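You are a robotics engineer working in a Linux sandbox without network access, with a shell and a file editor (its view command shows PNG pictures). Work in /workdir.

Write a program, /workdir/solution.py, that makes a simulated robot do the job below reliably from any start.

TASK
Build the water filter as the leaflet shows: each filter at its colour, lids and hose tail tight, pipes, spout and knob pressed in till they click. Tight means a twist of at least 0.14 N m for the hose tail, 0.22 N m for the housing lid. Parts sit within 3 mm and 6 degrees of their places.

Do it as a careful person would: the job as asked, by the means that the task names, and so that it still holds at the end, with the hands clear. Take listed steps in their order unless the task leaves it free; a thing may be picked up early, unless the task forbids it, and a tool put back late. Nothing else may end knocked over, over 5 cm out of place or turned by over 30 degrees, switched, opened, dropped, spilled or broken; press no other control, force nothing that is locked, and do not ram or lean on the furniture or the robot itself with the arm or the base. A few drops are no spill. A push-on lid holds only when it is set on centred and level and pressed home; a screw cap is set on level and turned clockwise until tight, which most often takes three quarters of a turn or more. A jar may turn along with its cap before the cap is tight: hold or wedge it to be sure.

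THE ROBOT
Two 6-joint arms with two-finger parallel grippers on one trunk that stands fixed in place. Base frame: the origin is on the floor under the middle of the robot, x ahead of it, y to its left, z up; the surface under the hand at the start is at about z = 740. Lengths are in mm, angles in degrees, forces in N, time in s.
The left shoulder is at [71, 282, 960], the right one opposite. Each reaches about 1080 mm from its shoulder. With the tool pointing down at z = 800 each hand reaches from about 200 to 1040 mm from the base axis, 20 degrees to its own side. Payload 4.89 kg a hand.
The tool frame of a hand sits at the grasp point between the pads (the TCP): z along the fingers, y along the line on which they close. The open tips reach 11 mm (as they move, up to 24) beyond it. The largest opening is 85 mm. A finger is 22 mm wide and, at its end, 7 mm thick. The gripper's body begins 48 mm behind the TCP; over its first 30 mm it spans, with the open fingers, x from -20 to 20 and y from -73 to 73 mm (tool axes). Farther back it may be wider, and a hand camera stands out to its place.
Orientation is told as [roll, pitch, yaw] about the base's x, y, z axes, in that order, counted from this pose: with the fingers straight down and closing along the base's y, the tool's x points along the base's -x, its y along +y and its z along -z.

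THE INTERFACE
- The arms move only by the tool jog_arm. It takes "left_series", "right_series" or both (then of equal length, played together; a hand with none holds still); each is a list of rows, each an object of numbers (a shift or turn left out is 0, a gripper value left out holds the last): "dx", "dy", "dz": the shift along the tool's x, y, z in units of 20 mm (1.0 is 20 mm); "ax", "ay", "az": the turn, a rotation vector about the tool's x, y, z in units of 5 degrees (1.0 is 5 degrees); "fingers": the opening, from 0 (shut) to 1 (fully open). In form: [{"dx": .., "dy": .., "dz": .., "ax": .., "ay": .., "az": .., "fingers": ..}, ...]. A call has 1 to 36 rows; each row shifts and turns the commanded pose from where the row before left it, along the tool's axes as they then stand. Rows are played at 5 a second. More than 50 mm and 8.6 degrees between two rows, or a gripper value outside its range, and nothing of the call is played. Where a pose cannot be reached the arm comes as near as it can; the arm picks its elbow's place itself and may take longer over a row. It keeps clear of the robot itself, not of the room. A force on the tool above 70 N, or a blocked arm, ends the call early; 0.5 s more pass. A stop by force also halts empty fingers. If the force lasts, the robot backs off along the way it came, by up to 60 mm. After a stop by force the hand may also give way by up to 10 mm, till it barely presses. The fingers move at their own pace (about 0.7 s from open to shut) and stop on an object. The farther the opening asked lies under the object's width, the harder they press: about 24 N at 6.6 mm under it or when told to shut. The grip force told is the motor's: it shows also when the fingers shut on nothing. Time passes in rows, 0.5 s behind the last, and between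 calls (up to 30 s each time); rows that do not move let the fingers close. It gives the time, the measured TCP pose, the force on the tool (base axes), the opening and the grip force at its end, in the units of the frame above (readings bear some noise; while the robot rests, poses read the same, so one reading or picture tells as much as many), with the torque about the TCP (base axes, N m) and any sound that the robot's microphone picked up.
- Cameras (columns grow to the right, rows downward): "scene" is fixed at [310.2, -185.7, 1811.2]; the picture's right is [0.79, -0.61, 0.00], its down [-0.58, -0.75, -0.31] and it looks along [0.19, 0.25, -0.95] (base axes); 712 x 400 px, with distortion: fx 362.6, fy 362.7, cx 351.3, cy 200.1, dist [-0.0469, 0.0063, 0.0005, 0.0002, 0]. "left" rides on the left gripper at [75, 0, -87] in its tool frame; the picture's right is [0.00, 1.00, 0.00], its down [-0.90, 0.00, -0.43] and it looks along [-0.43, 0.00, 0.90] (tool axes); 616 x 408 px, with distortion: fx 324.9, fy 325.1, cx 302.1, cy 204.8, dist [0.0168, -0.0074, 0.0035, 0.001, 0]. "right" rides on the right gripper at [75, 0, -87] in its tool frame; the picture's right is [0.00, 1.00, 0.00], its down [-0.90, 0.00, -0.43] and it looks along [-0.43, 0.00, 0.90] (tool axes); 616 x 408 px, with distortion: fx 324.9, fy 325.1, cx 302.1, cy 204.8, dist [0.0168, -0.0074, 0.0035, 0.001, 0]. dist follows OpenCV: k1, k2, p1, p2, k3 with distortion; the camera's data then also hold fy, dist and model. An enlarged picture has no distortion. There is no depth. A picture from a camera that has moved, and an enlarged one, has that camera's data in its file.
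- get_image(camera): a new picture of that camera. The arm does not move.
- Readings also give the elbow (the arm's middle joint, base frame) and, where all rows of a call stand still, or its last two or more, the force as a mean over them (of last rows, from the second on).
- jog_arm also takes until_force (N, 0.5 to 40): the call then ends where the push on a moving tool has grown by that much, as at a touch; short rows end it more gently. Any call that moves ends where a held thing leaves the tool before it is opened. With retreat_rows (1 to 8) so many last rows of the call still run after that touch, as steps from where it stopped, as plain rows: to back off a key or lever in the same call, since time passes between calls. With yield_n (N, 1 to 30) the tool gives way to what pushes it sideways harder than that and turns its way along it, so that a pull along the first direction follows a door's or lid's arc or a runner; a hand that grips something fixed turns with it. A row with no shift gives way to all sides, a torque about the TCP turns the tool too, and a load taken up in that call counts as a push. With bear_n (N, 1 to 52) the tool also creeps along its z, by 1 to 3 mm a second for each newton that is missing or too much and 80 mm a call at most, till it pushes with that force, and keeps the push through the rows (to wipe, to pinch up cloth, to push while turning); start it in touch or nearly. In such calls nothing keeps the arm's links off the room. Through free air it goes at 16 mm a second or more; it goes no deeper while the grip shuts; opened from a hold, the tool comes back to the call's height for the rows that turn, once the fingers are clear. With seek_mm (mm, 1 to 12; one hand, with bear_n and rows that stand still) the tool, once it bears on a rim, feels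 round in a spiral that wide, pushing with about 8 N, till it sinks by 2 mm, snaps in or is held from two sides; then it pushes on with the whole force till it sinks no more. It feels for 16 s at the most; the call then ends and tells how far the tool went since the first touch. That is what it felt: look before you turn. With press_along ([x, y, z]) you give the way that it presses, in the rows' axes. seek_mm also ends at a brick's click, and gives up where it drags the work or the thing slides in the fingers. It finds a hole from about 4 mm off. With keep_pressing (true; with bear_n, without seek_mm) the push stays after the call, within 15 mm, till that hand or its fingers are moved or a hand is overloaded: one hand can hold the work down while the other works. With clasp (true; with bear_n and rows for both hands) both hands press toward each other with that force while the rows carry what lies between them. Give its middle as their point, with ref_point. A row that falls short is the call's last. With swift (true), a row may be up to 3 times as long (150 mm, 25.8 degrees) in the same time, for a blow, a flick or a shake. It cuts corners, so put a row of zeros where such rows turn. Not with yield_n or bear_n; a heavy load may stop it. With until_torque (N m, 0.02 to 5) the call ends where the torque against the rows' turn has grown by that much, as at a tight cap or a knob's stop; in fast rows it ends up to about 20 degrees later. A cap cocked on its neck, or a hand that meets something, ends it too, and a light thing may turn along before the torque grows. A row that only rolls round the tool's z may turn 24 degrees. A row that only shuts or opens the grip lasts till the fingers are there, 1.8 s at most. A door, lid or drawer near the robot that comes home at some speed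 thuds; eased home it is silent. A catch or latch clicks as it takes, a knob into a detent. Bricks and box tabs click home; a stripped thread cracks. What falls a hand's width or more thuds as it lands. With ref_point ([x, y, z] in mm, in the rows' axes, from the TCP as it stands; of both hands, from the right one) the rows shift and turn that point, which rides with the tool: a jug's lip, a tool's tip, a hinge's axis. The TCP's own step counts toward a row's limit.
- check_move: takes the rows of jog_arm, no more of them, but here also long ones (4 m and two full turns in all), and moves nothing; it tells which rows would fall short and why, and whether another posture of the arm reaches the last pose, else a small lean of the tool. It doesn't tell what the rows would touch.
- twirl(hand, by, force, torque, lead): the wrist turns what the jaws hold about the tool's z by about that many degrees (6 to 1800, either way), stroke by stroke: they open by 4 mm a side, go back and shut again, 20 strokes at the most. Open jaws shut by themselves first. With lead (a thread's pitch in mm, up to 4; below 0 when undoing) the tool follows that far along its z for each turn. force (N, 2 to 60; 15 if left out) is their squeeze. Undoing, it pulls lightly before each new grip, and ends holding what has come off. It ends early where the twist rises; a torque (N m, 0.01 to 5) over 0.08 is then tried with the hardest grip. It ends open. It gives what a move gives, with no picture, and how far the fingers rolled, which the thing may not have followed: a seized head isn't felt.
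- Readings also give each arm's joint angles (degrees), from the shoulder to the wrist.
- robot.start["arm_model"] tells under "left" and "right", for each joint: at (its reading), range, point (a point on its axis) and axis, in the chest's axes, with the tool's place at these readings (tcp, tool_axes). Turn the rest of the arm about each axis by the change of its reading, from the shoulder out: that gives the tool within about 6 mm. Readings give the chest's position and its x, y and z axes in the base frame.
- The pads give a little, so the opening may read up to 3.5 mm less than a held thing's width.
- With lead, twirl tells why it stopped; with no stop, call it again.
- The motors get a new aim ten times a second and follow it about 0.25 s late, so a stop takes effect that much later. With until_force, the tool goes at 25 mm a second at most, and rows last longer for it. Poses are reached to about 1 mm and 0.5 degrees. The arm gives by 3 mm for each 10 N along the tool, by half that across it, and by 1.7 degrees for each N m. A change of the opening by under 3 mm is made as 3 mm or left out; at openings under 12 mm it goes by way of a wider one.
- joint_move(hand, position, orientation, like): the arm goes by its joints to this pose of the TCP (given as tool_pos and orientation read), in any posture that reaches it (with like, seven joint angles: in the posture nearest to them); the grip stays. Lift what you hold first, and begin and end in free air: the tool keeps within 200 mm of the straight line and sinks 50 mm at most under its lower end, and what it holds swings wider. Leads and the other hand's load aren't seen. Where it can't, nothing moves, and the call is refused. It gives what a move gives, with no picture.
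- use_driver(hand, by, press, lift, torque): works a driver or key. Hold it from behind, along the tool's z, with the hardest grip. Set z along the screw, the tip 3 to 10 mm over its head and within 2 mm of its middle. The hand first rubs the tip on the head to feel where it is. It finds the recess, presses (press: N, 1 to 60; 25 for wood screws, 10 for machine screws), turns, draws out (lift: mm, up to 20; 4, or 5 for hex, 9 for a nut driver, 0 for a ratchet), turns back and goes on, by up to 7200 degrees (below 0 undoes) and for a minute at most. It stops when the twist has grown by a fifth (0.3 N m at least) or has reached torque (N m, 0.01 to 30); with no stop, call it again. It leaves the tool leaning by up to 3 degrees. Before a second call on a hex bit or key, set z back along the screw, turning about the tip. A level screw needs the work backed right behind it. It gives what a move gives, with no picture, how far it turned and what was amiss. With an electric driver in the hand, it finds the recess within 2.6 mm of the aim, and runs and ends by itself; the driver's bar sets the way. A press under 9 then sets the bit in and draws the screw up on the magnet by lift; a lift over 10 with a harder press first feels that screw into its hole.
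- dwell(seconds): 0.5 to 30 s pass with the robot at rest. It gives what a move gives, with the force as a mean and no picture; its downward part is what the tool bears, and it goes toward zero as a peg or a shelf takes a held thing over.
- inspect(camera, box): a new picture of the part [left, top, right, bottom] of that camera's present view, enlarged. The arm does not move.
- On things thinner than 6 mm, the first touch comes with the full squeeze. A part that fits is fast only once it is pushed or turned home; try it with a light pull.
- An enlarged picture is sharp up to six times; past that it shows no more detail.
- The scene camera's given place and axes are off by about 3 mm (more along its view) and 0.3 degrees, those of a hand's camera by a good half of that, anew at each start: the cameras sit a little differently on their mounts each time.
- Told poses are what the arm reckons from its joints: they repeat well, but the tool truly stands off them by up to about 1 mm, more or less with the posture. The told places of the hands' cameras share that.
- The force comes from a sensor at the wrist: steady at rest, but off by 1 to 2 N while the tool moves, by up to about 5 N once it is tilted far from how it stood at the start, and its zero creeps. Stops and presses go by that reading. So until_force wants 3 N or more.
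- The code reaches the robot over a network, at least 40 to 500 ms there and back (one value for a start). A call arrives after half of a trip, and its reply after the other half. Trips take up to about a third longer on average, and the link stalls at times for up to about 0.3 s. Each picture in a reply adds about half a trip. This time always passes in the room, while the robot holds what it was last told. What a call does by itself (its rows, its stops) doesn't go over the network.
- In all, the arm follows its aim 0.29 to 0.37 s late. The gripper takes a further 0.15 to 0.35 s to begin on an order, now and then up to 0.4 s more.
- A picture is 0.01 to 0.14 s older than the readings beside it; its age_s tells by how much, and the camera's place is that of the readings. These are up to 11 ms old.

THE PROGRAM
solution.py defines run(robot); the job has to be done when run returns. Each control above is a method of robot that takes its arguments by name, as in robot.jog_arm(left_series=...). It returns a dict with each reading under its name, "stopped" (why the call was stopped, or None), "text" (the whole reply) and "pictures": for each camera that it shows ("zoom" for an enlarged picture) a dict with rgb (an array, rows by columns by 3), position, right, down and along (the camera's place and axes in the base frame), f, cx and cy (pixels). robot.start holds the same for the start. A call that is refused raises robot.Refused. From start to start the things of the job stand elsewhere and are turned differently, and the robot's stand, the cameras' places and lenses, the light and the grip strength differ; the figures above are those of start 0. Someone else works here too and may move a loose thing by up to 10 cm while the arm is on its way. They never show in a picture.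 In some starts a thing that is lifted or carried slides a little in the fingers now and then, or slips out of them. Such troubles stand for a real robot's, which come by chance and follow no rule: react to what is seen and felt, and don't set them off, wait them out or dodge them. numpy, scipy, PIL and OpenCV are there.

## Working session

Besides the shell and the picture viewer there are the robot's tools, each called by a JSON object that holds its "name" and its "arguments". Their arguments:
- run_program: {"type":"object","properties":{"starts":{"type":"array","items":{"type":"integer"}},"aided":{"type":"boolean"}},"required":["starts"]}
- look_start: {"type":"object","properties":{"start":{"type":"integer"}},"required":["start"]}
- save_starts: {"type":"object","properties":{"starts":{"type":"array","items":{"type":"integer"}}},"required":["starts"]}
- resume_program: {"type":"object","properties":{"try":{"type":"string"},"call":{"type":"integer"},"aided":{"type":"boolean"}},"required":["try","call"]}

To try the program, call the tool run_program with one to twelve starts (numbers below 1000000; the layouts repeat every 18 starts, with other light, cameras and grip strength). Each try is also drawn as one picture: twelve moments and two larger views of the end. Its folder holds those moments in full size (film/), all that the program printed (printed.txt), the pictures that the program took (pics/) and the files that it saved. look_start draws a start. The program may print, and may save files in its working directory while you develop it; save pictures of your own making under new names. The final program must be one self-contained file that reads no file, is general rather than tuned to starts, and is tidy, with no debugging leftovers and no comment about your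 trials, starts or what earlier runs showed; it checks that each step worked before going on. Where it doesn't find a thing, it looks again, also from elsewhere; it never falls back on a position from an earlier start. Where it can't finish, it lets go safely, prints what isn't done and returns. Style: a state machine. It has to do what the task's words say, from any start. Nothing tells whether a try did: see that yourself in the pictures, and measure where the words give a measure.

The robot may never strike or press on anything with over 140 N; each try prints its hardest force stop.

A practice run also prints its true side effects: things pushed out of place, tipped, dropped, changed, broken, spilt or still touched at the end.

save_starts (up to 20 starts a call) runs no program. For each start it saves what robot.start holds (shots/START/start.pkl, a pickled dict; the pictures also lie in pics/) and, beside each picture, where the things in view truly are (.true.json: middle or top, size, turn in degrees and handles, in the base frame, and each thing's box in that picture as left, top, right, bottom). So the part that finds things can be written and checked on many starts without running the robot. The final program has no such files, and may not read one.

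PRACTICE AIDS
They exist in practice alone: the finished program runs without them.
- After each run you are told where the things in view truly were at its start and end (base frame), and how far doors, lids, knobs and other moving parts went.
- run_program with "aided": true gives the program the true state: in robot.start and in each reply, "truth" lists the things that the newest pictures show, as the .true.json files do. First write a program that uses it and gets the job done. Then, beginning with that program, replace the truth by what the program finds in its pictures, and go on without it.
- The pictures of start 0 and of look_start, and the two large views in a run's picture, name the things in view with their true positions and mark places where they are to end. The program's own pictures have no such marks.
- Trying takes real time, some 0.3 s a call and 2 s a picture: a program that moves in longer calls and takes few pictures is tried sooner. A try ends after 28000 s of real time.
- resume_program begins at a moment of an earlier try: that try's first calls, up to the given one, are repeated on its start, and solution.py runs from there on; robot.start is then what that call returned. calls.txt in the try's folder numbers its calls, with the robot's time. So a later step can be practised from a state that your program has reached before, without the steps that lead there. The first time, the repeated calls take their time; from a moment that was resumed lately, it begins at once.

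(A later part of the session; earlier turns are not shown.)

View /workdir/dev/v.png

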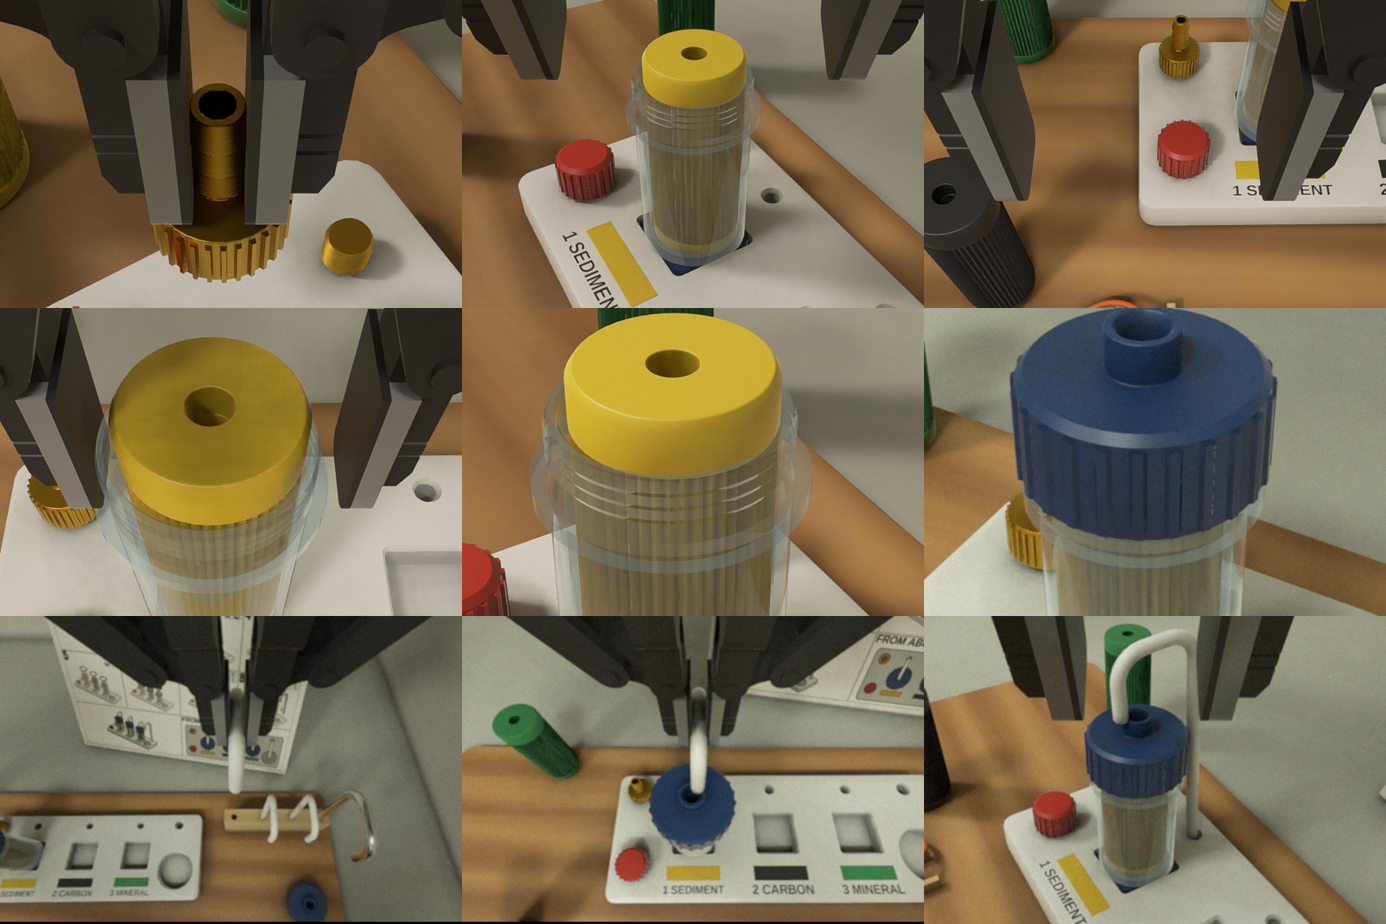

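```bash
cd /workdir; ls; wc -l src/* dev/*.py; cat src/a_geom.py src/b_arm.py
```

```text
dev
pics
runs
shots
solution.py
src
start0
  109 src/a_geom.py
   47 src/b_arm.py
   84 src/c_view.py
  185 src/d_fit.py
   64 dev/base.py
   53 dev/e1.py
    8 dev/k.py
   26 dev/lib.py
   14 dev/m1.py
   67 dev/m2.py
   36 dev/m3.py
    7 dev/m4.py
   16 dev/m5.py
   43 dev/m6.py
   52 dev/m7.py
    9 dev/mont.py
   62 dev/x_hand.py
  882 total
import itertools
import math

import cv2
import numpy as np
from scipy import ndimage
from scipy.spatial.transform import Rotation

# ---------------------------------------------------------------- frames

EX, EY, EZ = np.eye(3)
DOWN = np.diag([-1.0, 1.0, -1.0])


def vec(*values):
    return np.array(values, float)


def unit(v):
    return v / np.linalg.norm(v)


def wrap(angle, period=360.0):
    return (angle + period / 2) % period - period / 2


def heading(v):
    return math.degrees(math.atan2(v[1], v[0]))


def bearing(angle):
    return vec(math.cos(math.radians(angle)), math.sin(math.radians(angle)), 0)


def rot(axis, angle=1.0):
    """Rotation matrix of the rotation vector axis * angle, in degrees."""
    return cv2.Rodrigues(np.radians(np.asarray(axis, float) * angle))[0]


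def rotvec(R):
    return Rotation.from_matrix(R).as_rotvec(degrees=True)


def swing(a, b):
    """Rotation vector of the shortest turn from direction a to direction b."""
    normal = np.cross(a, b)
    size = np.linalg.norm(normal)
    if size < 1e-9:
        return np.zeros(3) if a @ b > 0 else 180 * unit(np.cross(a, vec(0.6, 0.7, 0.3)))
    return normal / size * math.degrees(math.atan2(size, a @ b))


class Pose:
    """A rigid frame: origin p and axes R."""

    def __init__(self, p=(0, 0, 0), R=np.eye(3)):
        self.p, self.R = np.array(p, float), np.array(R, float)

    def __call__(self, points):
        return np.asarray(points, float) @ self.R.T + self.p

    def __mul__(self, other):
        return Pose(self(other.p), self.R @ other.R)

    def inv(self):
        return Pose(-self.R.T @ self.p, self.R.T)

    def moved(self, shift):
        return Pose(self.p + shift, self.R)

    def raised(self, dz):
        return self.moved(EZ * dz)

    def at_height(self, z):
        return self.raised(z - self.p[2])

    def backed(self, distance):
        return self.moved(-self.z * distance)

    def turned(self, angle):
        """Turned about the vertical through its origin."""
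        return Pose(self.p, rot(EZ, angle) @ self.R)

    @property
    def z(self):
        return self.R[:, 2]

    @property
    def yaw(self):
        return heading(self.R[:, 0])

    @property
    def tilt(self):
        return math.degrees(math.acos(np.clip(self.R[2, 2], -1, 1)))


def upright(p, yaw=0.0):
    return Pose(p, rot(EZ, yaw))


def tool_pose(p, yaw=0.0, pitch=0.0):
    return Pose(p, rot(EZ, yaw) @ rot(EY, pitch) @ DOWN)


def lean_and_yaw(R):
    """Splits a tool orientation into its lean from straight down and its yaw."""
    lean = swing(-EZ, R[:, 2])
    return lean, heading((rot(lean).T @ R @ DOWN)[:, 0])


# ---------------------------------------------------------------- arms

class Trouble(Exception):
    """A step did not work out."""


class Kinematics:
    """Closed-form model of one arm in its elbow-up posture."""

    def __init__(self, model, chest):
        point, axis = np.array(model['point']) + chest, np.array(model['axis'])
        across = axis[1]
        flat = lambda v: np.linalg.norm(v - across * (v @ across))
        self.origin = point[0]
        self.upper = flat(point[3] - point[1])
        self.fore = flat(point[4] - point[3])
        self.link = (point[6] - point[5]) @ unit(np.cross(across, EZ))
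        self.offset = (point[5] - point[0]) @ across
        tcp = np.array(model['tcp']) + chest
        self.length = abs((tcp - point[5]) @ axis[6])

    def solve(self, pose):
        """Wrist turn and joint centres for a tool pose; None where it is out of reach."""
        wrist = pose.p - self.length * pose.z
        d = wrist - self.origin
        radius = math.hypot(d[0], d[1])
        if radius < abs(self.offset) + 60:
            return None
        out = bearing(heading(d) - math.degrees(math.asin(self.offset / radius)))
        side = np.cross(EZ, out)
        link = np.cross(pose.z, side)
        if np.linalg.norm(link) < 0.35:
            return None
        link = unit(link)
        knee = wrist - self.link * link
        r, h = (knee - self.origin) @ out, knee[2] - self.origin[2]
        span = math.hypot(r, h)
        bend = (span ** 2 - self.upper ** 2 - self.fore ** 2) / (2 * self.upper * self.fore)
        if not math.cos(math.radians(155)) < bend < math.cos(math.radians(14)):
            return None
        rise = math.atan2(h, r) + math.acos((span ** 2 + self.upper ** 2 - self.fore ** 2) / (2 * span * self.upper))
        elbow = self.origin + self.upper * (math.cos(rise) * out + math.sin(rise) * EZ)
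        ahead = -pose.R[:, 0]
        turn = math.degrees(math.atan2(np.cross(ahead, link) @ pose.z, ahead @ link))
        return turn, np.array([elbow, knee - side * self.offset, knee, wrist])
```

```bash
cd /workdir; cat src/c_view.py src/d_fit.py
```

```text
# ---------------------------------------------------------------- pictures

MOUNT = Pose((75, 0, -86.6), rot(EY, -25.5) @ rot(EZ, 90))

# A cue is a mix of the logarithms of red, green and blue that is higher on a thing than around it.
CUES = {'blue': (-1, 0, 1), 'red': (1, -1, 0), 'yellow': (0, 1, -1), 'green': (-1, 1, 0),
        'dark': (-0.4, -0.4, -0.2), 'white': (-0.2, 0.2, 1)}


def sample(image, pixels):
    flat = np.asarray(pixels, np.float32).reshape(-1, 2)
    count = len(flat)
    grid = np.resize(flat, (count // 512 + 1, 512, 2))
    values = cv2.remap(image, grid, None, cv2.INTER_LINEAR, borderMode=cv2.BORDER_REPLICATE)
    return values.reshape((-1,) + image.shape[2:])[:count].reshape(np.shape(pixels)[:-1] + image.shape[2:])


def box_points(x, y, z):
    return np.array(list(itertools.product(x, y, z)), float)


def tip_reach(opening):
    """How far the finger tips stand beyond the tool point."""
    return math.sqrt(57.0 ** 2 - (opening / 2 - 5) ** 2) - 32.5


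def finger_blocks(opening):
    half, tip = opening / 2, tip_reach(opening)
    for side in (-1, 1):
        yield box_points((-11, 11), side * vec(half, half + 8), (tip, tip - 40))
        yield np.r_[box_points((-8, 8), side * vec(half, half + 14), (tip - 5,)),
                    box_points((-14, 14), side * vec(half - 3, half + 30), (tip - 42,))]
        yield np.r_[box_points((-20, 20), side * vec(half - 2, half + 30), (tip - 38,)),
                    box_points((-20, 20), side * vec(10, half + 36), (-55,))]


class View:
    """A picture of a hand's camera, with the place that it was taken from."""

    def __init__(self, picture, tool, mount=MOUNT, opening=85.0, white=np.zeros(3)):
        self.rgb = picture['rgb'].astype(np.float32)
        self.log = (np.log(self.rgb + 8) - white).astype(np.float32)
        self.size = self.rgb.shape[1::-1]
        self.tool, self.camera = tool, tool * mount
        self.f = vec(picture['f'], picture.get('fy', picture['f']))
        self.c = vec(picture['cx'], picture['cy'])
        self.dist = np.array(picture.get('dist', np.zeros(5)), float)
        self.hidden = self.fill([tool(block) for block in finger_blocks(opening)])

    def project(self, points):
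        q = (np.asarray(points, float) - self.camera.p) @ self.camera.R
        depth = np.maximum(q[..., 2], 1.0)
        x, y = np.clip(q[..., 0] / depth, -2, 2), np.clip(q[..., 1] / depth, -2, 2)
        k1, k2, p1, p2, k3 = self.dist
        r2 = x * x + y * y
        gain = 1 + r2 * (k1 + r2 * (k2 + r2 * k3))
        return np.stack([x * gain + 2 * p1 * x * y + p2 * (r2 + 2 * x * x),
                         y * gain + 2 * p2 * x * y + p1 * (r2 + 2 * y * y)], -1) * self.f + self.c

    def on_plane(self, pixels, z):
        matrix = np.array([[self.f[0], 0, self.c[0]], [0, self.f[1], self.c[1]], [0, 0, 1]])
        q = cv2.undistortPoints(np.array(pixels, float).reshape(-1, 1, 2), matrix, self.dist)[:, 0]
        rays = np.c_[q, np.ones(len(q))] @ self.camera.R.T
        return self.camera.p + rays * ((z - self.camera.p[2]) / np.minimum(rays[:, 2:], -1e-3))

    def scale(self, point):
        """Pixels to the millimetre at a point."""
        return self.f[0] / max((point - self.camera.p) @ self.camera.z, 1.0)

    def inside(self, pixels, margin=2):
        return np.all((pixels >= margin) & (pixels < np.array(self.size) - 1 - margin), -1)

    def shows(self, pixels):
        return self.inside(pixels) & (sample(self.hidden, pixels) == 0)

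    def fill(self, bodies):
        """Mask of the pixels that these convex bodies cover."""
        mask = np.zeros(self.size[::-1], np.uint8)
        for body in bodies:
            corners = np.round(np.clip(self.project(body), -4000, 4000) * 4).astype(np.int32)
            cv2.fillConvexPoly(mask, cv2.convexHull(corners), 1, shift=2)
        return mask


# ---------------------------------------------------------------- fitting outlines

def circle(radius, z=0.0, count=48, centre=(0, 0)):
    a = np.linspace(0, 2 * np.pi, count, endpoint=False)
    return np.c_[centre[0] + radius * np.cos(a), centre[1] + radius * np.sin(a), np.full(count, float(z))]


def drum(*rings, centre=(0, 0)):
    """A convex body of revolution from (radius, height) pairs."""
    return np.vstack([circle(radius, z, centre=centre) for radius, z in rings])


def slab(x, y, z, corner):
    """A box with rounded upright edges."""
    return np.vstack([circle(corner, h, 16, (a, b)) for h in z
                      for a in (x[0] + corner, x[1] - corner) for b in (y[0] + corner, y[1] - corner)])


def trace(corners, step, closed=True):
    """Evenly spaced points along a polygon, and its directions there."""
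    if closed:
        corners = np.vstack([corners, corners[:1]])
    sides = np.diff(corners, axis=0)
    lengths = np.linalg.norm(sides, axis=1) + 1e-9
    ends = np.cumsum(lengths)
    at = np.arange(step / 2, ends[-1], step)
    index = np.searchsorted(ends, at)
    directions = sides[index] / lengths[index, None]
    return corners[index + 1] - directions * (ends[index] - at)[:, None], directions


class Solid:
    """The outline of a union of convex bodies."""

    def __init__(self, cue, *bodies, step=1.5):
        self.cue, self.bodies, self.step = cue, bodies, step

    def edges(self, eye):
        ahead = unit(self.bodies[0].mean(0) - eye)
        axes = rot(swing(EZ, ahead))
        flat = lambda p: ((p - eye) @ axes)[:, :2] / ((p - eye) @ ahead)[:, None] * 300
        rims = [b[cv2.convexHull(flat(b).astype(np.float32), returnPoints=False)[:, 0]] for b in self.bodies]
        found = []
        for rim in rims:
            points, along = trace(rim, self.step)
            q, keep = flat(points), np.ones(len(points), bool)
            for other in rims:
                if other is not rim:
                    a = flat(other)
                    side = np.roll(a, -1, 0) - a
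                    depth = side[:, 0] * (q[:, None, 1] - a[:, 1]) - side[:, 1] * (q[:, None, 0] - a[:, 0])
                    keep &= (depth / (np.linalg.norm(side, axis=1) + 1e-9)).min(1) < -0.3
            found.append(np.stack([points, along, points - rim.mean(0)])[:, keep])
        return np.concatenate(found, 1)


class Tube:
    """Both outlines of a bent rod."""

    def __init__(self, cue, line, radius, closed=False):
        self.cue, self.radius = cue, radius
        self.points, self.along = trace(line, 1.5, closed)

    def edges(self, eye):
        sight = self.points - eye
        out = np.cross(self.along, sight / np.linalg.norm(sight, axis=1, keepdims=True))
        size = np.linalg.norm(out, axis=1, keepdims=True)
        out *= self.radius / np.maximum(size, 1e-6)
        return np.concatenate([np.stack([self.points + s * out, self.along, s * out])[:, size[:, 0] > 0.2]
                               for s in (-1, 1)], 1)


class Mark:
    """The border of a flat patch, seen only from the side that it faces."""

    def __init__(self, cue, corners, faces=1, step=1.0):
        self.cue, self.faces = cue, faces
        points, along = trace(corners, step)
        self.data = np.stack([points, along, points - corners.mean(0)])

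    def edges(self, eye):
        return self.data[:, (eye[2] - self.data[0, :, 2]) * self.faces > 0]


def find_edges(view, pose, features, reach, masked=True):
    """Looks across a model's outline for the nearest strong edges, up to `reach` mm away.

    Gives the outline's points in the model's frame, the edges' pixels, their normals and their contrast."""
    eye = pose.inv()(view.camera.p)
    scale = view.scale(pose.p)
    span = max(reach * scale, 1.5)
    pitch = max(0.5, span / 20)
    steps = np.arange(-round(span / pitch) - 3, round(span / pitch) + 4) * pitch
    blur = max(0.8, span / 8, view.f[0] / 1200) / pitch
    found = [(np.zeros((0, 3)), np.zeros((0, 2)), np.zeros((0, 2)), np.zeros(0))]
    for feature in features:
        points, along, out = feature.edges(eye)
        if not len(points):
            continue
        pixels = view.project(pose(points))
        tangent = view.project(pose(points + 0.2 * along)) - pixels
        tangent /= np.linalg.norm(tangent, axis=1, keepdims=True) + 1e-9
        normal = tangent[:, ::-1] * (1, -1)
        normal *= np.sign(((view.project(pose(points + 0.05 * out)) - pixels) * normal).sum(1))[:, None]
        seen = view.shows(pixels) if masked else view.inside(pixels)
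        if not seen.any():
            continue
        points, pixels, tangent, normal = points[seen], pixels[seen], tangent[seen], normal[seen]
        lines = pixels[:, None] + normal[:, None] * steps[:, None]
        width = max(1.0, 0.35 * scale)
        profile = sum(sample(view.log, lines + k * width * tangent[:, None]) for k in (-1, 0, 1)) / 3
        slope = ndimage.gaussian_filter1d(profile, blur, axis=1, order=1, mode='nearest') * blur * 2.5
        slope = -slope @ vec(*CUES[feature.cue]) if feature.cue else np.linalg.norm(slope, axis=2) * 0.6
        peak = np.zeros_like(slope)
        peak[:, 1:-1] = (slope[:, 1:-1] >= slope[:, :-2]) & (slope[:, 1:-1] > slope[:, 2:])
        merit = peak * np.sqrt(np.maximum(slope, 0)) * np.exp(-0.5 * (steps / span) ** 2)
        best = merit[:, 1:-1].argmax(1) + 1
        a, b, c = (slope[np.arange(len(best)), best + k] for k in (-1, 0, 1))
        shift = steps[best] + pitch * np.clip((a - c) / (2 * (a - 2 * b + c) - 1e-9), -1, 1)
        found.append((points, pixels + normal * shift[:, None], normal, np.where(merit.max(1) > 0, b, 0)))
    return [np.concatenate(column) for column in zip(*found)]


def solve(errors, x, sigma, weights, tolerance):
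    """Robust least squares for x, whose entries are expected within sigma of zero."""
    free = np.flatnonzero(sigma)
    x = x.copy()
    r = errors(x)
    slopes = np.column_stack([(errors(x + 0.01 * np.eye(len(x))[k]) - r) / 0.01 for k in free])
    prior = 1 / sigma[free] ** 2
    step = np.zeros(len(free))
    for width in tolerance * vec(3, 2, 1.4, 1, 1, 1):
        w = weights / (1 + ((r + slopes @ step) / width) ** 2) ** 2 / min(tolerance, 0.5) ** 2 / 4
        step = -np.linalg.solve((slopes.T * w) @ slopes + np.diag(prior), (slopes.T * w) @ r + prior * x[free])
    x[free] += step
    return x


def trust(contrast):
    return np.clip(contrast / 0.12, 0, 1) ** 2


def fit(views, features, start, sigma, reaches, axes=np.eye(3), masked=True):
    """Moves a model onto its outline in the views.

    sigma tells how far it may shift (mm) and turn (degrees) along `axes`. Gives the pose and the
    share of the outline that was found."""
    place = lambda x: Pose(start.p + axes @ x[:3], rot(axes @ x[3:]) @ start.R)
    x, sigma = np.zeros(6), np.array(sigma, float)
    for reach in reaches:
        matches = [find_edges(view, place(x), features, reach, masked) for view in views]
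        contrast = np.concatenate([m[3] for m in matches])
        if len(contrast) < 12:
            return start, 0.0

        def errors(x):
            pose = place(x)
            return np.concatenate([((v.project(pose(p)) - pixels) * normal).sum(1) / v.scale(start.p)
                                   for v, (p, pixels, normal, _) in zip(views, matches)])

        grain = 1 / max(v.scale(start.p) for v in views)
        x = solve(errors, x, sigma, trust(contrast), max(reach / 3, grain / 2))
    return place(x), float(np.mean((np.abs(errors(x)) < 0.4 + 0.6 * grain) * np.clip(contrast / 0.06, 0, 1)))


class Pads:
    """The outline of the open pads, as the hand's own camera sees it."""

    cue = 'dark'

    def edges(self, eye):
        lines = [((-10.5, 42.6, 7), (-10.5, 42.6, -24), -EY), ((-8, 42.6, 11.3), (8, 42.6, 11.3), -EY),
                 ((11, 44, 8.45), (11, 48.5, 8.45), EZ)]
        return np.concatenate([np.stack([np.linspace(a, b, 14), np.tile(unit(vec(*b) - a), (14, 1)),
                                         np.tile(out, (14, 1))]) * (1, side, 1)
                               for a, b, out in lines for side in (-1, 1)], 1)


def find_mount(pictures):
    """The camera's true place on the gripper, from where it sees the open pads."""
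    views = [View(picture, Pose()) for picture in pictures]
    pads, share = fit(views, [Pads()], Pose(), (2, 2, 2, 0.2, 0.2, 0.2), (6, 4, 3, 2, 1, 0.7), masked=False)
    return pads.inv() * MOUNT, share
```

```bash
cd /workdir; cat dev/lib.py dev/mont.py dev/x_hand.py dev/e1.py; cat dev/m7.py
```

```text
import pickle,glob,sys,os,json
for f in sorted(glob.glob('/workdir/src/*.py')): exec(compile(open(f).read(),f,'exec'))
np.set_printoptions(suppress=True,linewidth=200)
def load(p): return pickle.load(open(p if p.endswith('.pkl') else p+'.pkl','rb'))
def save(img,name='v'): cv2.imwrite(f'/workdir/dev/{name}.png', np.clip(img,0,255).astype(np.uint8)[:,:,::-1] if img.ndim==3 else np.clip(img,0,255).astype(np.uint8))
def tile(ims,cols):
    h=max(i.shape[0] for i in ims); w=max(i.shape[1] for i in ims)
    W=np.zeros((h*((len(ims)+cols-1)//cols),w*cols,3),np.float32)
    for k,i in enumerate(ims):
        if i.ndim==2: i=np.dstack([i]*3)
        W[(k//cols)*h:(k//cols)*h+i.shape[0],(k%cols)*w:(k%cols)*w+i.shape[1]]=i
    return W
def ortho(v,z,x0,x1,y0,y1,res):
    X,Y=np.meshgrid(np.arange(x1,x0,-res),np.arange(y1,y0,-res),indexing='ij')
    uv=v.project(np.dstack([X,Y,np.full_like(X,z)]))
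    return sample(v.rgb,uv)*v.inside(uv)[...,None]
def dots(im,uv,col=(0,255,255),k=1):
    for u in (uv+.5)*k-.5:
        if 0<=u[0]<im.shape[1]-1 and 0<=u[1]<im.shape[0]-1: im[int(round(u[1])),int(round(u[0]))]=col
def overlay(v,pose,features,im=None,col=(0,255,255),k=1):
    if im is None: im=cv2.resize(v.rgb,None,fx=k,fy=k,interpolation=cv2.INTER_CUBIC)*1.3
    for f in features:
        p=f.edges(pose.inv()(v.camera.p))[0]
        if len(p): dots(im,v.project(pose(p)),col,k)
    return im
def topose(s,h): return Pose(s[h+'_tool_pos'], Rotation.from_euler('xyz', s[h+'_orientation'], degrees=True).as_matrix() @ DOWN)
import sys
from PIL import Image
# usage: mont.py cols rot dir names...
cols=int(sys.argv[1]); rot=int(sys.argv[2]); d=sys.argv[3]
ims=[Image.open(f'{d}/{n}' if n.endswith('.png') or n.endswith('.jpg') else f'{d}/{n}.png') for n in sys.argv[4:]]
w=max(i.size[0] for i in ims);h=max(i.size[1] for i in ims)
W=Image.new('RGB',(w*cols,h*((len(ims)+cols-1)//cols)))
for k,i in enumerate(ims): W.paste(i.rotate(rot),((k%cols)*w,(k//cols)*h))
W.save('/workdir/dev/v.png')
import pickle
CAM = vec(75,0,-87); ALONG=vec(-0.4317,0,0.902)
class X:
    def __init__(s, robot):
        s.r = robot; s.last = robot.start
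        s.k = {h: Kinematics(robot.start['arm_model'][h], np.array(robot.start['chest position'])) for h in ('left','right')}
    def pose(s, h):
        return Pose(s.last[h+'_tool_pos'], Rotation.from_euler('xyz', s.last[h+'_orientation'], degrees=True).as_matrix() @ DOWN)
    def path(s, h, a, b, step=45, astep=8):
        (l0,y0),(l1,y1) = lean_and_yaw(a.R), lean_and_yaw(b.R)
        t0,t1 = s.k[h].solve(a), s.k[h].solve(b)
        if t1 is None: print('UNREACHABLE', b.p); return [a]
        dy = wrap(y1-y0); dy += 360*round((t1[0]-t0[0]-dy)/360)
        n = max(1, math.ceil(max(np.linalg.norm(b.p-a.p)/step, math.hypot(abs(dy), np.linalg.norm(l1-l0))/astep)))
        return [Pose(a.p+(b.p-a.p)*t, rot(l0+(l1-l0)*t) @ rot(EZ, y0+dy*t) @ DOWN) for t in np.arange(1,n+1)/n]
    def rows(s, a, poses):
        out=[]
        for b in poses:
            d = a.inv()*b
            out.append(dict(zip(('dx','dy','dz','ax','ay','az'), map(float, np.r_[d.p/20, rotvec(d.R)/5])))); a=b
        return out
    def jog(s,h,rows,**kw):
        s.last = s.r.jog_arm(**{h+'_series': rows}, **kw); return s.last
    def go(s, h, b, step=45, astep=8, show=False, **kw):
        a = s.pose(h); rows = s.rows(a, s.path(h,a,b,step,astep))
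        for i in range(0,len(rows),36): s.jog(h, rows[i:i+36], **kw)
        if show or s.last['stopped']: s.show(h)
    def grip(s,h,w,show=True):
        s.jog(h,[{'fingers':float(np.clip(w/85,0,1))}])
        if show: s.show(h)
    def show(s, h, b=None):
        l = s.last; e=''
        if b is not None:
            a=s.pose(h); e=f'err {np.round(a.p-b.p,1)} {np.round(rotvec(a.R@b.R.T),1)}'
        print(h[0], l['time'], l[h+'_tool_pos'], l[h+'_orientation'], 'F', l[h+'_wrist_force'], 'M', l[h+'_moment'], 'op', l[h+'_opening'], l[h+'_finger_force'], (l['stopped'] or '').split(';')[0].replace('the force on the tool changed by as much as was asked','TOUCH'), {k:v for k,v in l.items() if k not in s.r.start and 'allow' not in k and 'mean' not in k and 'so far' not in k} or '', e)
    def save(s, pic, name, h):
        pic['tool']=(s.pose(h).p, s.pose(h).R); pic['hand']=h
        cv2.imwrite(name+'.png', pic['rgb'][:, :, ::-1]); pickle.dump(pic, open(name+'.pkl', 'wb'))
    def full(s, h, name):
        s.save(s.r.get_image(camera=h)['pictures'][h], name, h)
    def zat(s, h, P, size, name):
        d = s.pose(h).inv()(P)-CAM; z=d@ALONG
        uv = vec(302.1+324.9*d[1]/z, 204.8+324.9*(d@vec(-.902,0,-.4317))/z); r=max(34,size/2*324.9/z)
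        b = [max(0,uv[0]-1.5*r), max(0,uv[1]-r), min(616,uv[0]+1.5*r), min(408,uv[1]+r)]
        try:
            s.save(s.r.inspect(camera=h, box=[int(v) for v in b])['pictures']['zoom'], name, h)
        except s.r.Refused as e: print(name, e)
    def look(s, h, P, dist, yaw, pitch, **kw):
        R = tool_pose((0,0,0),yaw,pitch).R
        s.go(h, Pose(vec(*P) - R@ALONG*dist - R@CAM, R), **kw)
        s.jog(h,[{}])
def grasp(h,w,bite,spin=0,pitch=0):
    R=rot(EZ,spin)@rot(EY,pitch)@DOWN
    return Pose(vec(0,0,h)-R[:,2]*(tip_reach(w)-bite),R)
def pick(x,h,G,w,safe=960,open_by=16):
    x.go(h,x.pose(h).at_height(max(safe,x.pose(h).p[2])))
    x.go(h,G.backed(50).at_height(safe)); x.grip(h,w+open_by,False); x.go(h,G.backed(50)); x.go(h,G.backed(8)); x.go(h,G,step=5,until_force=8); x.grip(h,0)
    x.go(h,G.raised(30)); x.go(h,G.at_height(safe))
def lower(x,h,P,above=25,force=6,safe=960,beyond=5):
    x.go(h,P.at_height(safe)); x.go(h,P.raised(above)); x.go(h,P.raised(above)); x.go(h,P.raised(-beyond),step=2,until_force=force)
def leave(x,h,w,safe=960):
    x.grip(h,w,False); x.go(h,x.pose(h).backed(40)); x.go(h,x.pose(h).at_height(safe))
def screw(x,h,G,w,force,torque,strokes=6,arc=120):
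    for k in range(strokes):
        x.jog(h,[{'az':2.0}]*(arc//10),bear_n=force,until_torque=torque); x.show(h)
        if x.last['stopped']: break
        x.grip(h,w+8,False); p=x.pose(h); x.go(h,Pose(G.p,G.R).at_height(p.p[2]),astep=8); x.grip(h,0,False)
def run(robot):
    x = X(robot); h='left'
    B=Pose((630.5,19.9,774))
    print('knob'); g=grasp(3,30,0)
    pick(x,h,Pose((519,9,751))*g,30)
    P=B*Pose((-32,142,0))*g; lower(x,h,P,above=16)
    for f in (10,15,20,25): x.jog(h,[{}]*4,bear_n=f); x.show(h)
    leave(x,h,46)
    print('tail'); g=grasp(10,26,2,0,-45)
    T=Pose((524,76.5,764),rot(EZ,-111)@rot(EY,90))*Pose((0,0,-17.5))
    pick(x,h,T*g,26)
    P=B*upright((5,142,0),90)*g; lower(x,h,P,above=8); leave(x,h,42)
    g=grasp(2,26,0,60); pick(x,h,B*Pose((5,142,0))*g,26,safe=860); x.zat(h,x.pose(h).p-EZ*15,50,'t1')
    P=B*Pose((42,142,0))*g; lower(x,h,P,above=15,safe=860)
    x.jog(h,[{}]*4,bear_n=10,seek_mm=3); x.show(h)
    screw(x,h,P,26,8,0.18)
    x.jog(h,[{}]*3); x.show(h)
    leave(x,h,42)
    print('housing'); g=grasp(70,56,0,0)
    pick(x,h,upright((661.7,352.1,751),-139+180)*g,56,safe=1000)
    P=B*Pose((0,85,-14))*g; lower(x,h,P,above=22,safe=1000); leave(x,h,70)
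    print('filter'); g=grasp(84,41,0,0)
    pick(x,h,upright((597.5,255.4,751),60)*g,41,safe=1020)
    P=B*Pose((0,85,2))*g; lower(x,h,P,above=40,safe=1020); leave(x,h,55)
    x.look(h,[630,105,830],260,60,-25); x.zat(h,[630,115,820],140,'a0')
    print('seal'); g=grasp(-6,56,0,0)
    G=Pose((481,185,760))*g
    x.go(h,G.at_height(950)); x.grip(h,70); x.go(h,G.raised(20)); x.go(h,G)
    for w in (58,54): x.grip(h,w); x.zat(h,G.p-EZ*12,70,f's{w}')
    x.go(h,G.raised(30),step=10); x.go(h,G.at_height(950),show=True); x.zat(h,x.pose(h).p-EZ*12,70,'s1')
    P=B*Pose((0,85,83))*g; lower(x,h,P,above=18,force=4,safe=950,beyond=1); x.zat(h,x.pose(h).p-EZ*12,70,'s2');leave(x,h,66)
    x.look(h,[630,105,830],260,60,-25); x.zat(h,[630,105,855],60,'a1')
    x.go(h,tool_pose([500,450,1080]))
    h='right'; B=Pose((630.5,19.5,772.7))
    print('lid'); g=grasp(6,58,0,60)
    pick(x,h,Pose((561,-230.5,749.5))*g,58,safe=980); x.zat(h,x.pose(h).p-EZ*10,70,'l1')
    P=B*Pose((0,85,77))*g; lower(x,h,P,above=20,safe=980)
    x.jog(h,[{}]*4,bear_n=10); x.show(h)
    screw(x,h,P,58,10,0.3)
    x.jog(h,[{}]*3); x.show(h)
    leave(x,h,72,safe=980)
    x.look(h,[630,105,830],300,30,-25); x.zat(h,[630,105,855],70,'a2')
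    print('pipe'); g=Pose((-23.5,0,0))*grasp(159-12,8,0)
    pick(x,h,Pose((685.4,-220.5,753),rot(EY,-1))*g,8,safe=1100); x.full(h,'p0')
    P=B*Pose((47,85,-16))*g; lower(x,h,P,above=24,safe=1100); x.full(h,'p1')
    for f in (10,15,20,25,30): x.jog(h,[{}]*4,bear_n=f); x.show(h)
    leave(x,h,26,safe=1050)
    x.look(h,[630,105,850],330,60,-25); x.zat(h,[640,105,850],180,'a3')
exec(open('/workdir/dev/m6.py').read().split("if __name__")[0])
from scipy.optimize import minimize
def V3(n,h):
    p=load('/workdir/runs/003_start0/'+n); ax=np.column_stack([p[k] for k in ('right','down','along')])
    return View(p,Pose(p['position'],Rotation.from_matrix(ax).as_matrix())*MOUNT.inv(),M[h])
def shapefit(name,views,build,q,pose,sig,reaches=(2,1,.6),each=False,its=3):
    # alternate pose fit and shape fit (shape by nearest-point residuals)
    keys=list(q); q=dict(q)
    poses=[pose]*len(views)
    for it in range(its):
        F=build(**q)
        if each: r=[fit([v],F,p,sig,reaches) for v,p in zip(views,poses)]; poses=[a for a,b in r]; ql=[round(b,2) for a,b in r]
        else: p,ql=fit(views,F,poses[0],sig,reaches); poses=[p]*len(views)
        ms=[[find_edges(v,p,[f],reaches[-2]) for f in F] for v,p in zip(views,poses)]
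        def err(x):
            G=build(**{k:q[k]+x[i] for i,k in enumerate(keys)}); o=[]; y=x[len(keys):]
            for v,p,mm in zip(views,poses,ms):
                p=Pose(p.p+y[:3],rot(y[3:])@p.R)
                for g,m in zip(G,mm):
                    if not len(m[0]): continue
                    e=g.edges(p.inv()(v.camera.p))[0]; j=np.argmin(((m[0][:,None]-e)**2).sum(2),1)
                    o.append(((v.project(p(e[j]))-m[1])*m[2]).sum(1)/v.scale(p.p))
            return np.concatenate(o)
        w=np.concatenate([trust(m[3]) for mm in ms for m in mm]); n=len(keys)+6
        S=np.r_[np.ones(len(keys))*1.5,np.array(sig,float)*(not each)]
        x=solve(lambda x:err(x*30),np.zeros(n),S/30,w,.25)*30
        q={k:q[k]+x[i] for i,k in enumerate(keys)}
    print(name,{k:round(float(v),2) for k,v in q.items()},[(p.p.round(1).tolist(),round(p.yaw,1),round(p.tilt,1)) for p in poses[:len(poses) if each else 1]],ql)
    return [overlay(v,p,build(**q))[::-1,::-1] for v,p in zip(views,poses)]
def crook(span,top,drop,bend):
    a=np.linspace(0,np.pi/2,9)
    return np.vstack([[(0,0,0)],np.c_[-bend+bend*np.cos(a),0*a,top-bend+bend*np.sin(a)],np.c_[-span+bend-bend*np.sin(a),0*a,top-bend+bend*np.cos(a)],[(-span,0,top-drop)]])
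if __name__=='__main__':
    ims=[]
    ims+=shapefit('housing',[V('H0'),V('H1'),V('H2'),V('H4'),V3('f1','left')],lambda a,h,c,rb,rf,z0,z1,rn,zt:[Solid('blue',slab((-a,a),(-a,a),(0,h),c),step=.7),Solid('blue',slab((-a,a),(-a,a),(0,h),c),drum((rb,h),(rb,z0)),drum((rf,z0),(rf,z1)),drum((rn,z1),(rn,zt)),step=.7)],dict(a=19.5,h=14,c=3,rb=24,rf=28,z0=84.5,z1=87.5,rn=24,zt=104),upright((662.5,352.5,750.5),-139),(3,3,1,0,0,5))[:1]
    shapefit('lid',[V('L0'),V3('c4','right')][:1],lambda r,h,r2,h2,rp,hp:[Solid('blue',drum((r,0),(r,h),(r2,h2)),drum((rp,h2),(rp,hp)),step=.7)],dict(r=29,h=21.5,r2=26.5,h2=24,rp=8,hp=35),Pose((561,-330,750)),(2,2,0,0,0,0))
    shapefit('lid',[V3('c4','right')],lambda r,h,r2,h2:[Solid('blue',drum((r,0),(r,h),(r2,h2)),step=.7)],dict(r=29,h=21.5,r2=26.5,h2=24),Pose((561,-230,750)),(2,2,0,0,0,0))
    shapefit('knob',[V('K0'),V3('c2','right')],lambda r,h,r2,h2:[Solid('red',drum((r,0),(r,h),(r2,h2)),step=.7)],dict(r=14.7,h=17,r2=12,h2=19.5),Pose((519,9,750)),(2,2,0,0,0,0))
    shapefit('cup',[V('C0'),V3('c1','right')],lambda r,h,hd:[Mark('blue',circle(r,h)),Mark('dark',circle(2,hd),step=.4)],dict(r=26,h=25,hd=23.5),Pose((464,-80,750)),(2,2,0,0,0,0))
    shapefit('ring',[V('R0'),V3('c3','right')],lambda R,r,h:[Tube('red',circle(R,h),r,True)],dict(R=26.2,r=1.75,h=10.5),Pose((466,-168,750)),(2,2,0,0,0,0))
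    shapefit('filter',[V('H3'),V3('f2','left')],lambda r,h,r2:[Solid('yellow',drum((r2,0),(r2,82)),drum((r,83),(r,h-1),(r-1,h)),step=.7)],dict(r=20.5,h=96,r2=20),Pose((598,255,750.5)),(2,2,0,0,0,0))
    lie=rot(EZ,-111)@rot(EX,90)
    for yaw in [-111]:
        R=rot(EZ,-111)@rot(EY,90)
        ims+=shapefit('tail',[V3('e1','left'),V('S1')],lambda r,h,rb,L:[Solid('yellow',drum((r,-17.5),(r,h-17.5)),drum((rb,-5),(rb,L-23),(rb-1,L-17.5)),step=.7)],dict(r=13,h=13,rb=4.8,L=35),Pose((524,77,763.5),R),(2,2,0,0,0,5),reaches=(4,2,1,.6))[:1]
    def base(sx,sy,sr,sh,kx,ky,kr,kh):
        return [Solid('yellow',drum((sr,0),(sr,sh-1.3),(sr-.8,sh),centre=(sx,sy)),step=.5),Solid('yellow',drum((kr,0),(kr,kh-1.3),(kr-1,kh),centre=(kx,ky)),step=.5),Mark('yellow',box_points((-46,-33),(59,111),(0,))[[0,1,3,2]]),Mark(None,circle(5.85,0,centre=(47,85)),step=.5)]
    ims+=shapefit('studs',[V('S0'),V('Tl0'),V3('e2','left')],base,dict(sx=42,sy=142,sr=6.3,sh=11,kx=-34,ky=142,kr=4,kh=14),Pose((631,19.5,773.3)),(2,2,2,0,0,1))[:1]
    for k,y in enumerate((-221,-267,-313)):
        ims+=shapefit('pipe',[V('P0'),V('P2'),V('P3'),V('P1')],lambda span,top,drop,bend,r:[Tube('white',crook(span,top,drop,bend)[:]+np.r_[[[0,0,45]],np.zeros((19,3))],r)],dict(span=47,top=159,drop=38,bend=16,r=4),Pose((685,y,753)),(3,3,0,2,2,8),reaches=(4,2,1,.6))[:1 if k==0 else 0]
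    ims+=shapefit('spout',[V('P0'),V('P2'),V('P3'),V('P1')],lambda span,top,drop,bend,r:[Tube(None,crook(span,top,drop,bend)+np.r_[[[0,0,45]],np.zeros((19,3))],r)],dict(span=71,top=190,drop=45,bend=22,r=5.5),Pose((685,-370,753)),(3,3,0,2,2,8),reaches=(8,6,4,2,1,.6))[:3:2]
    save(tile(ims,3))
```

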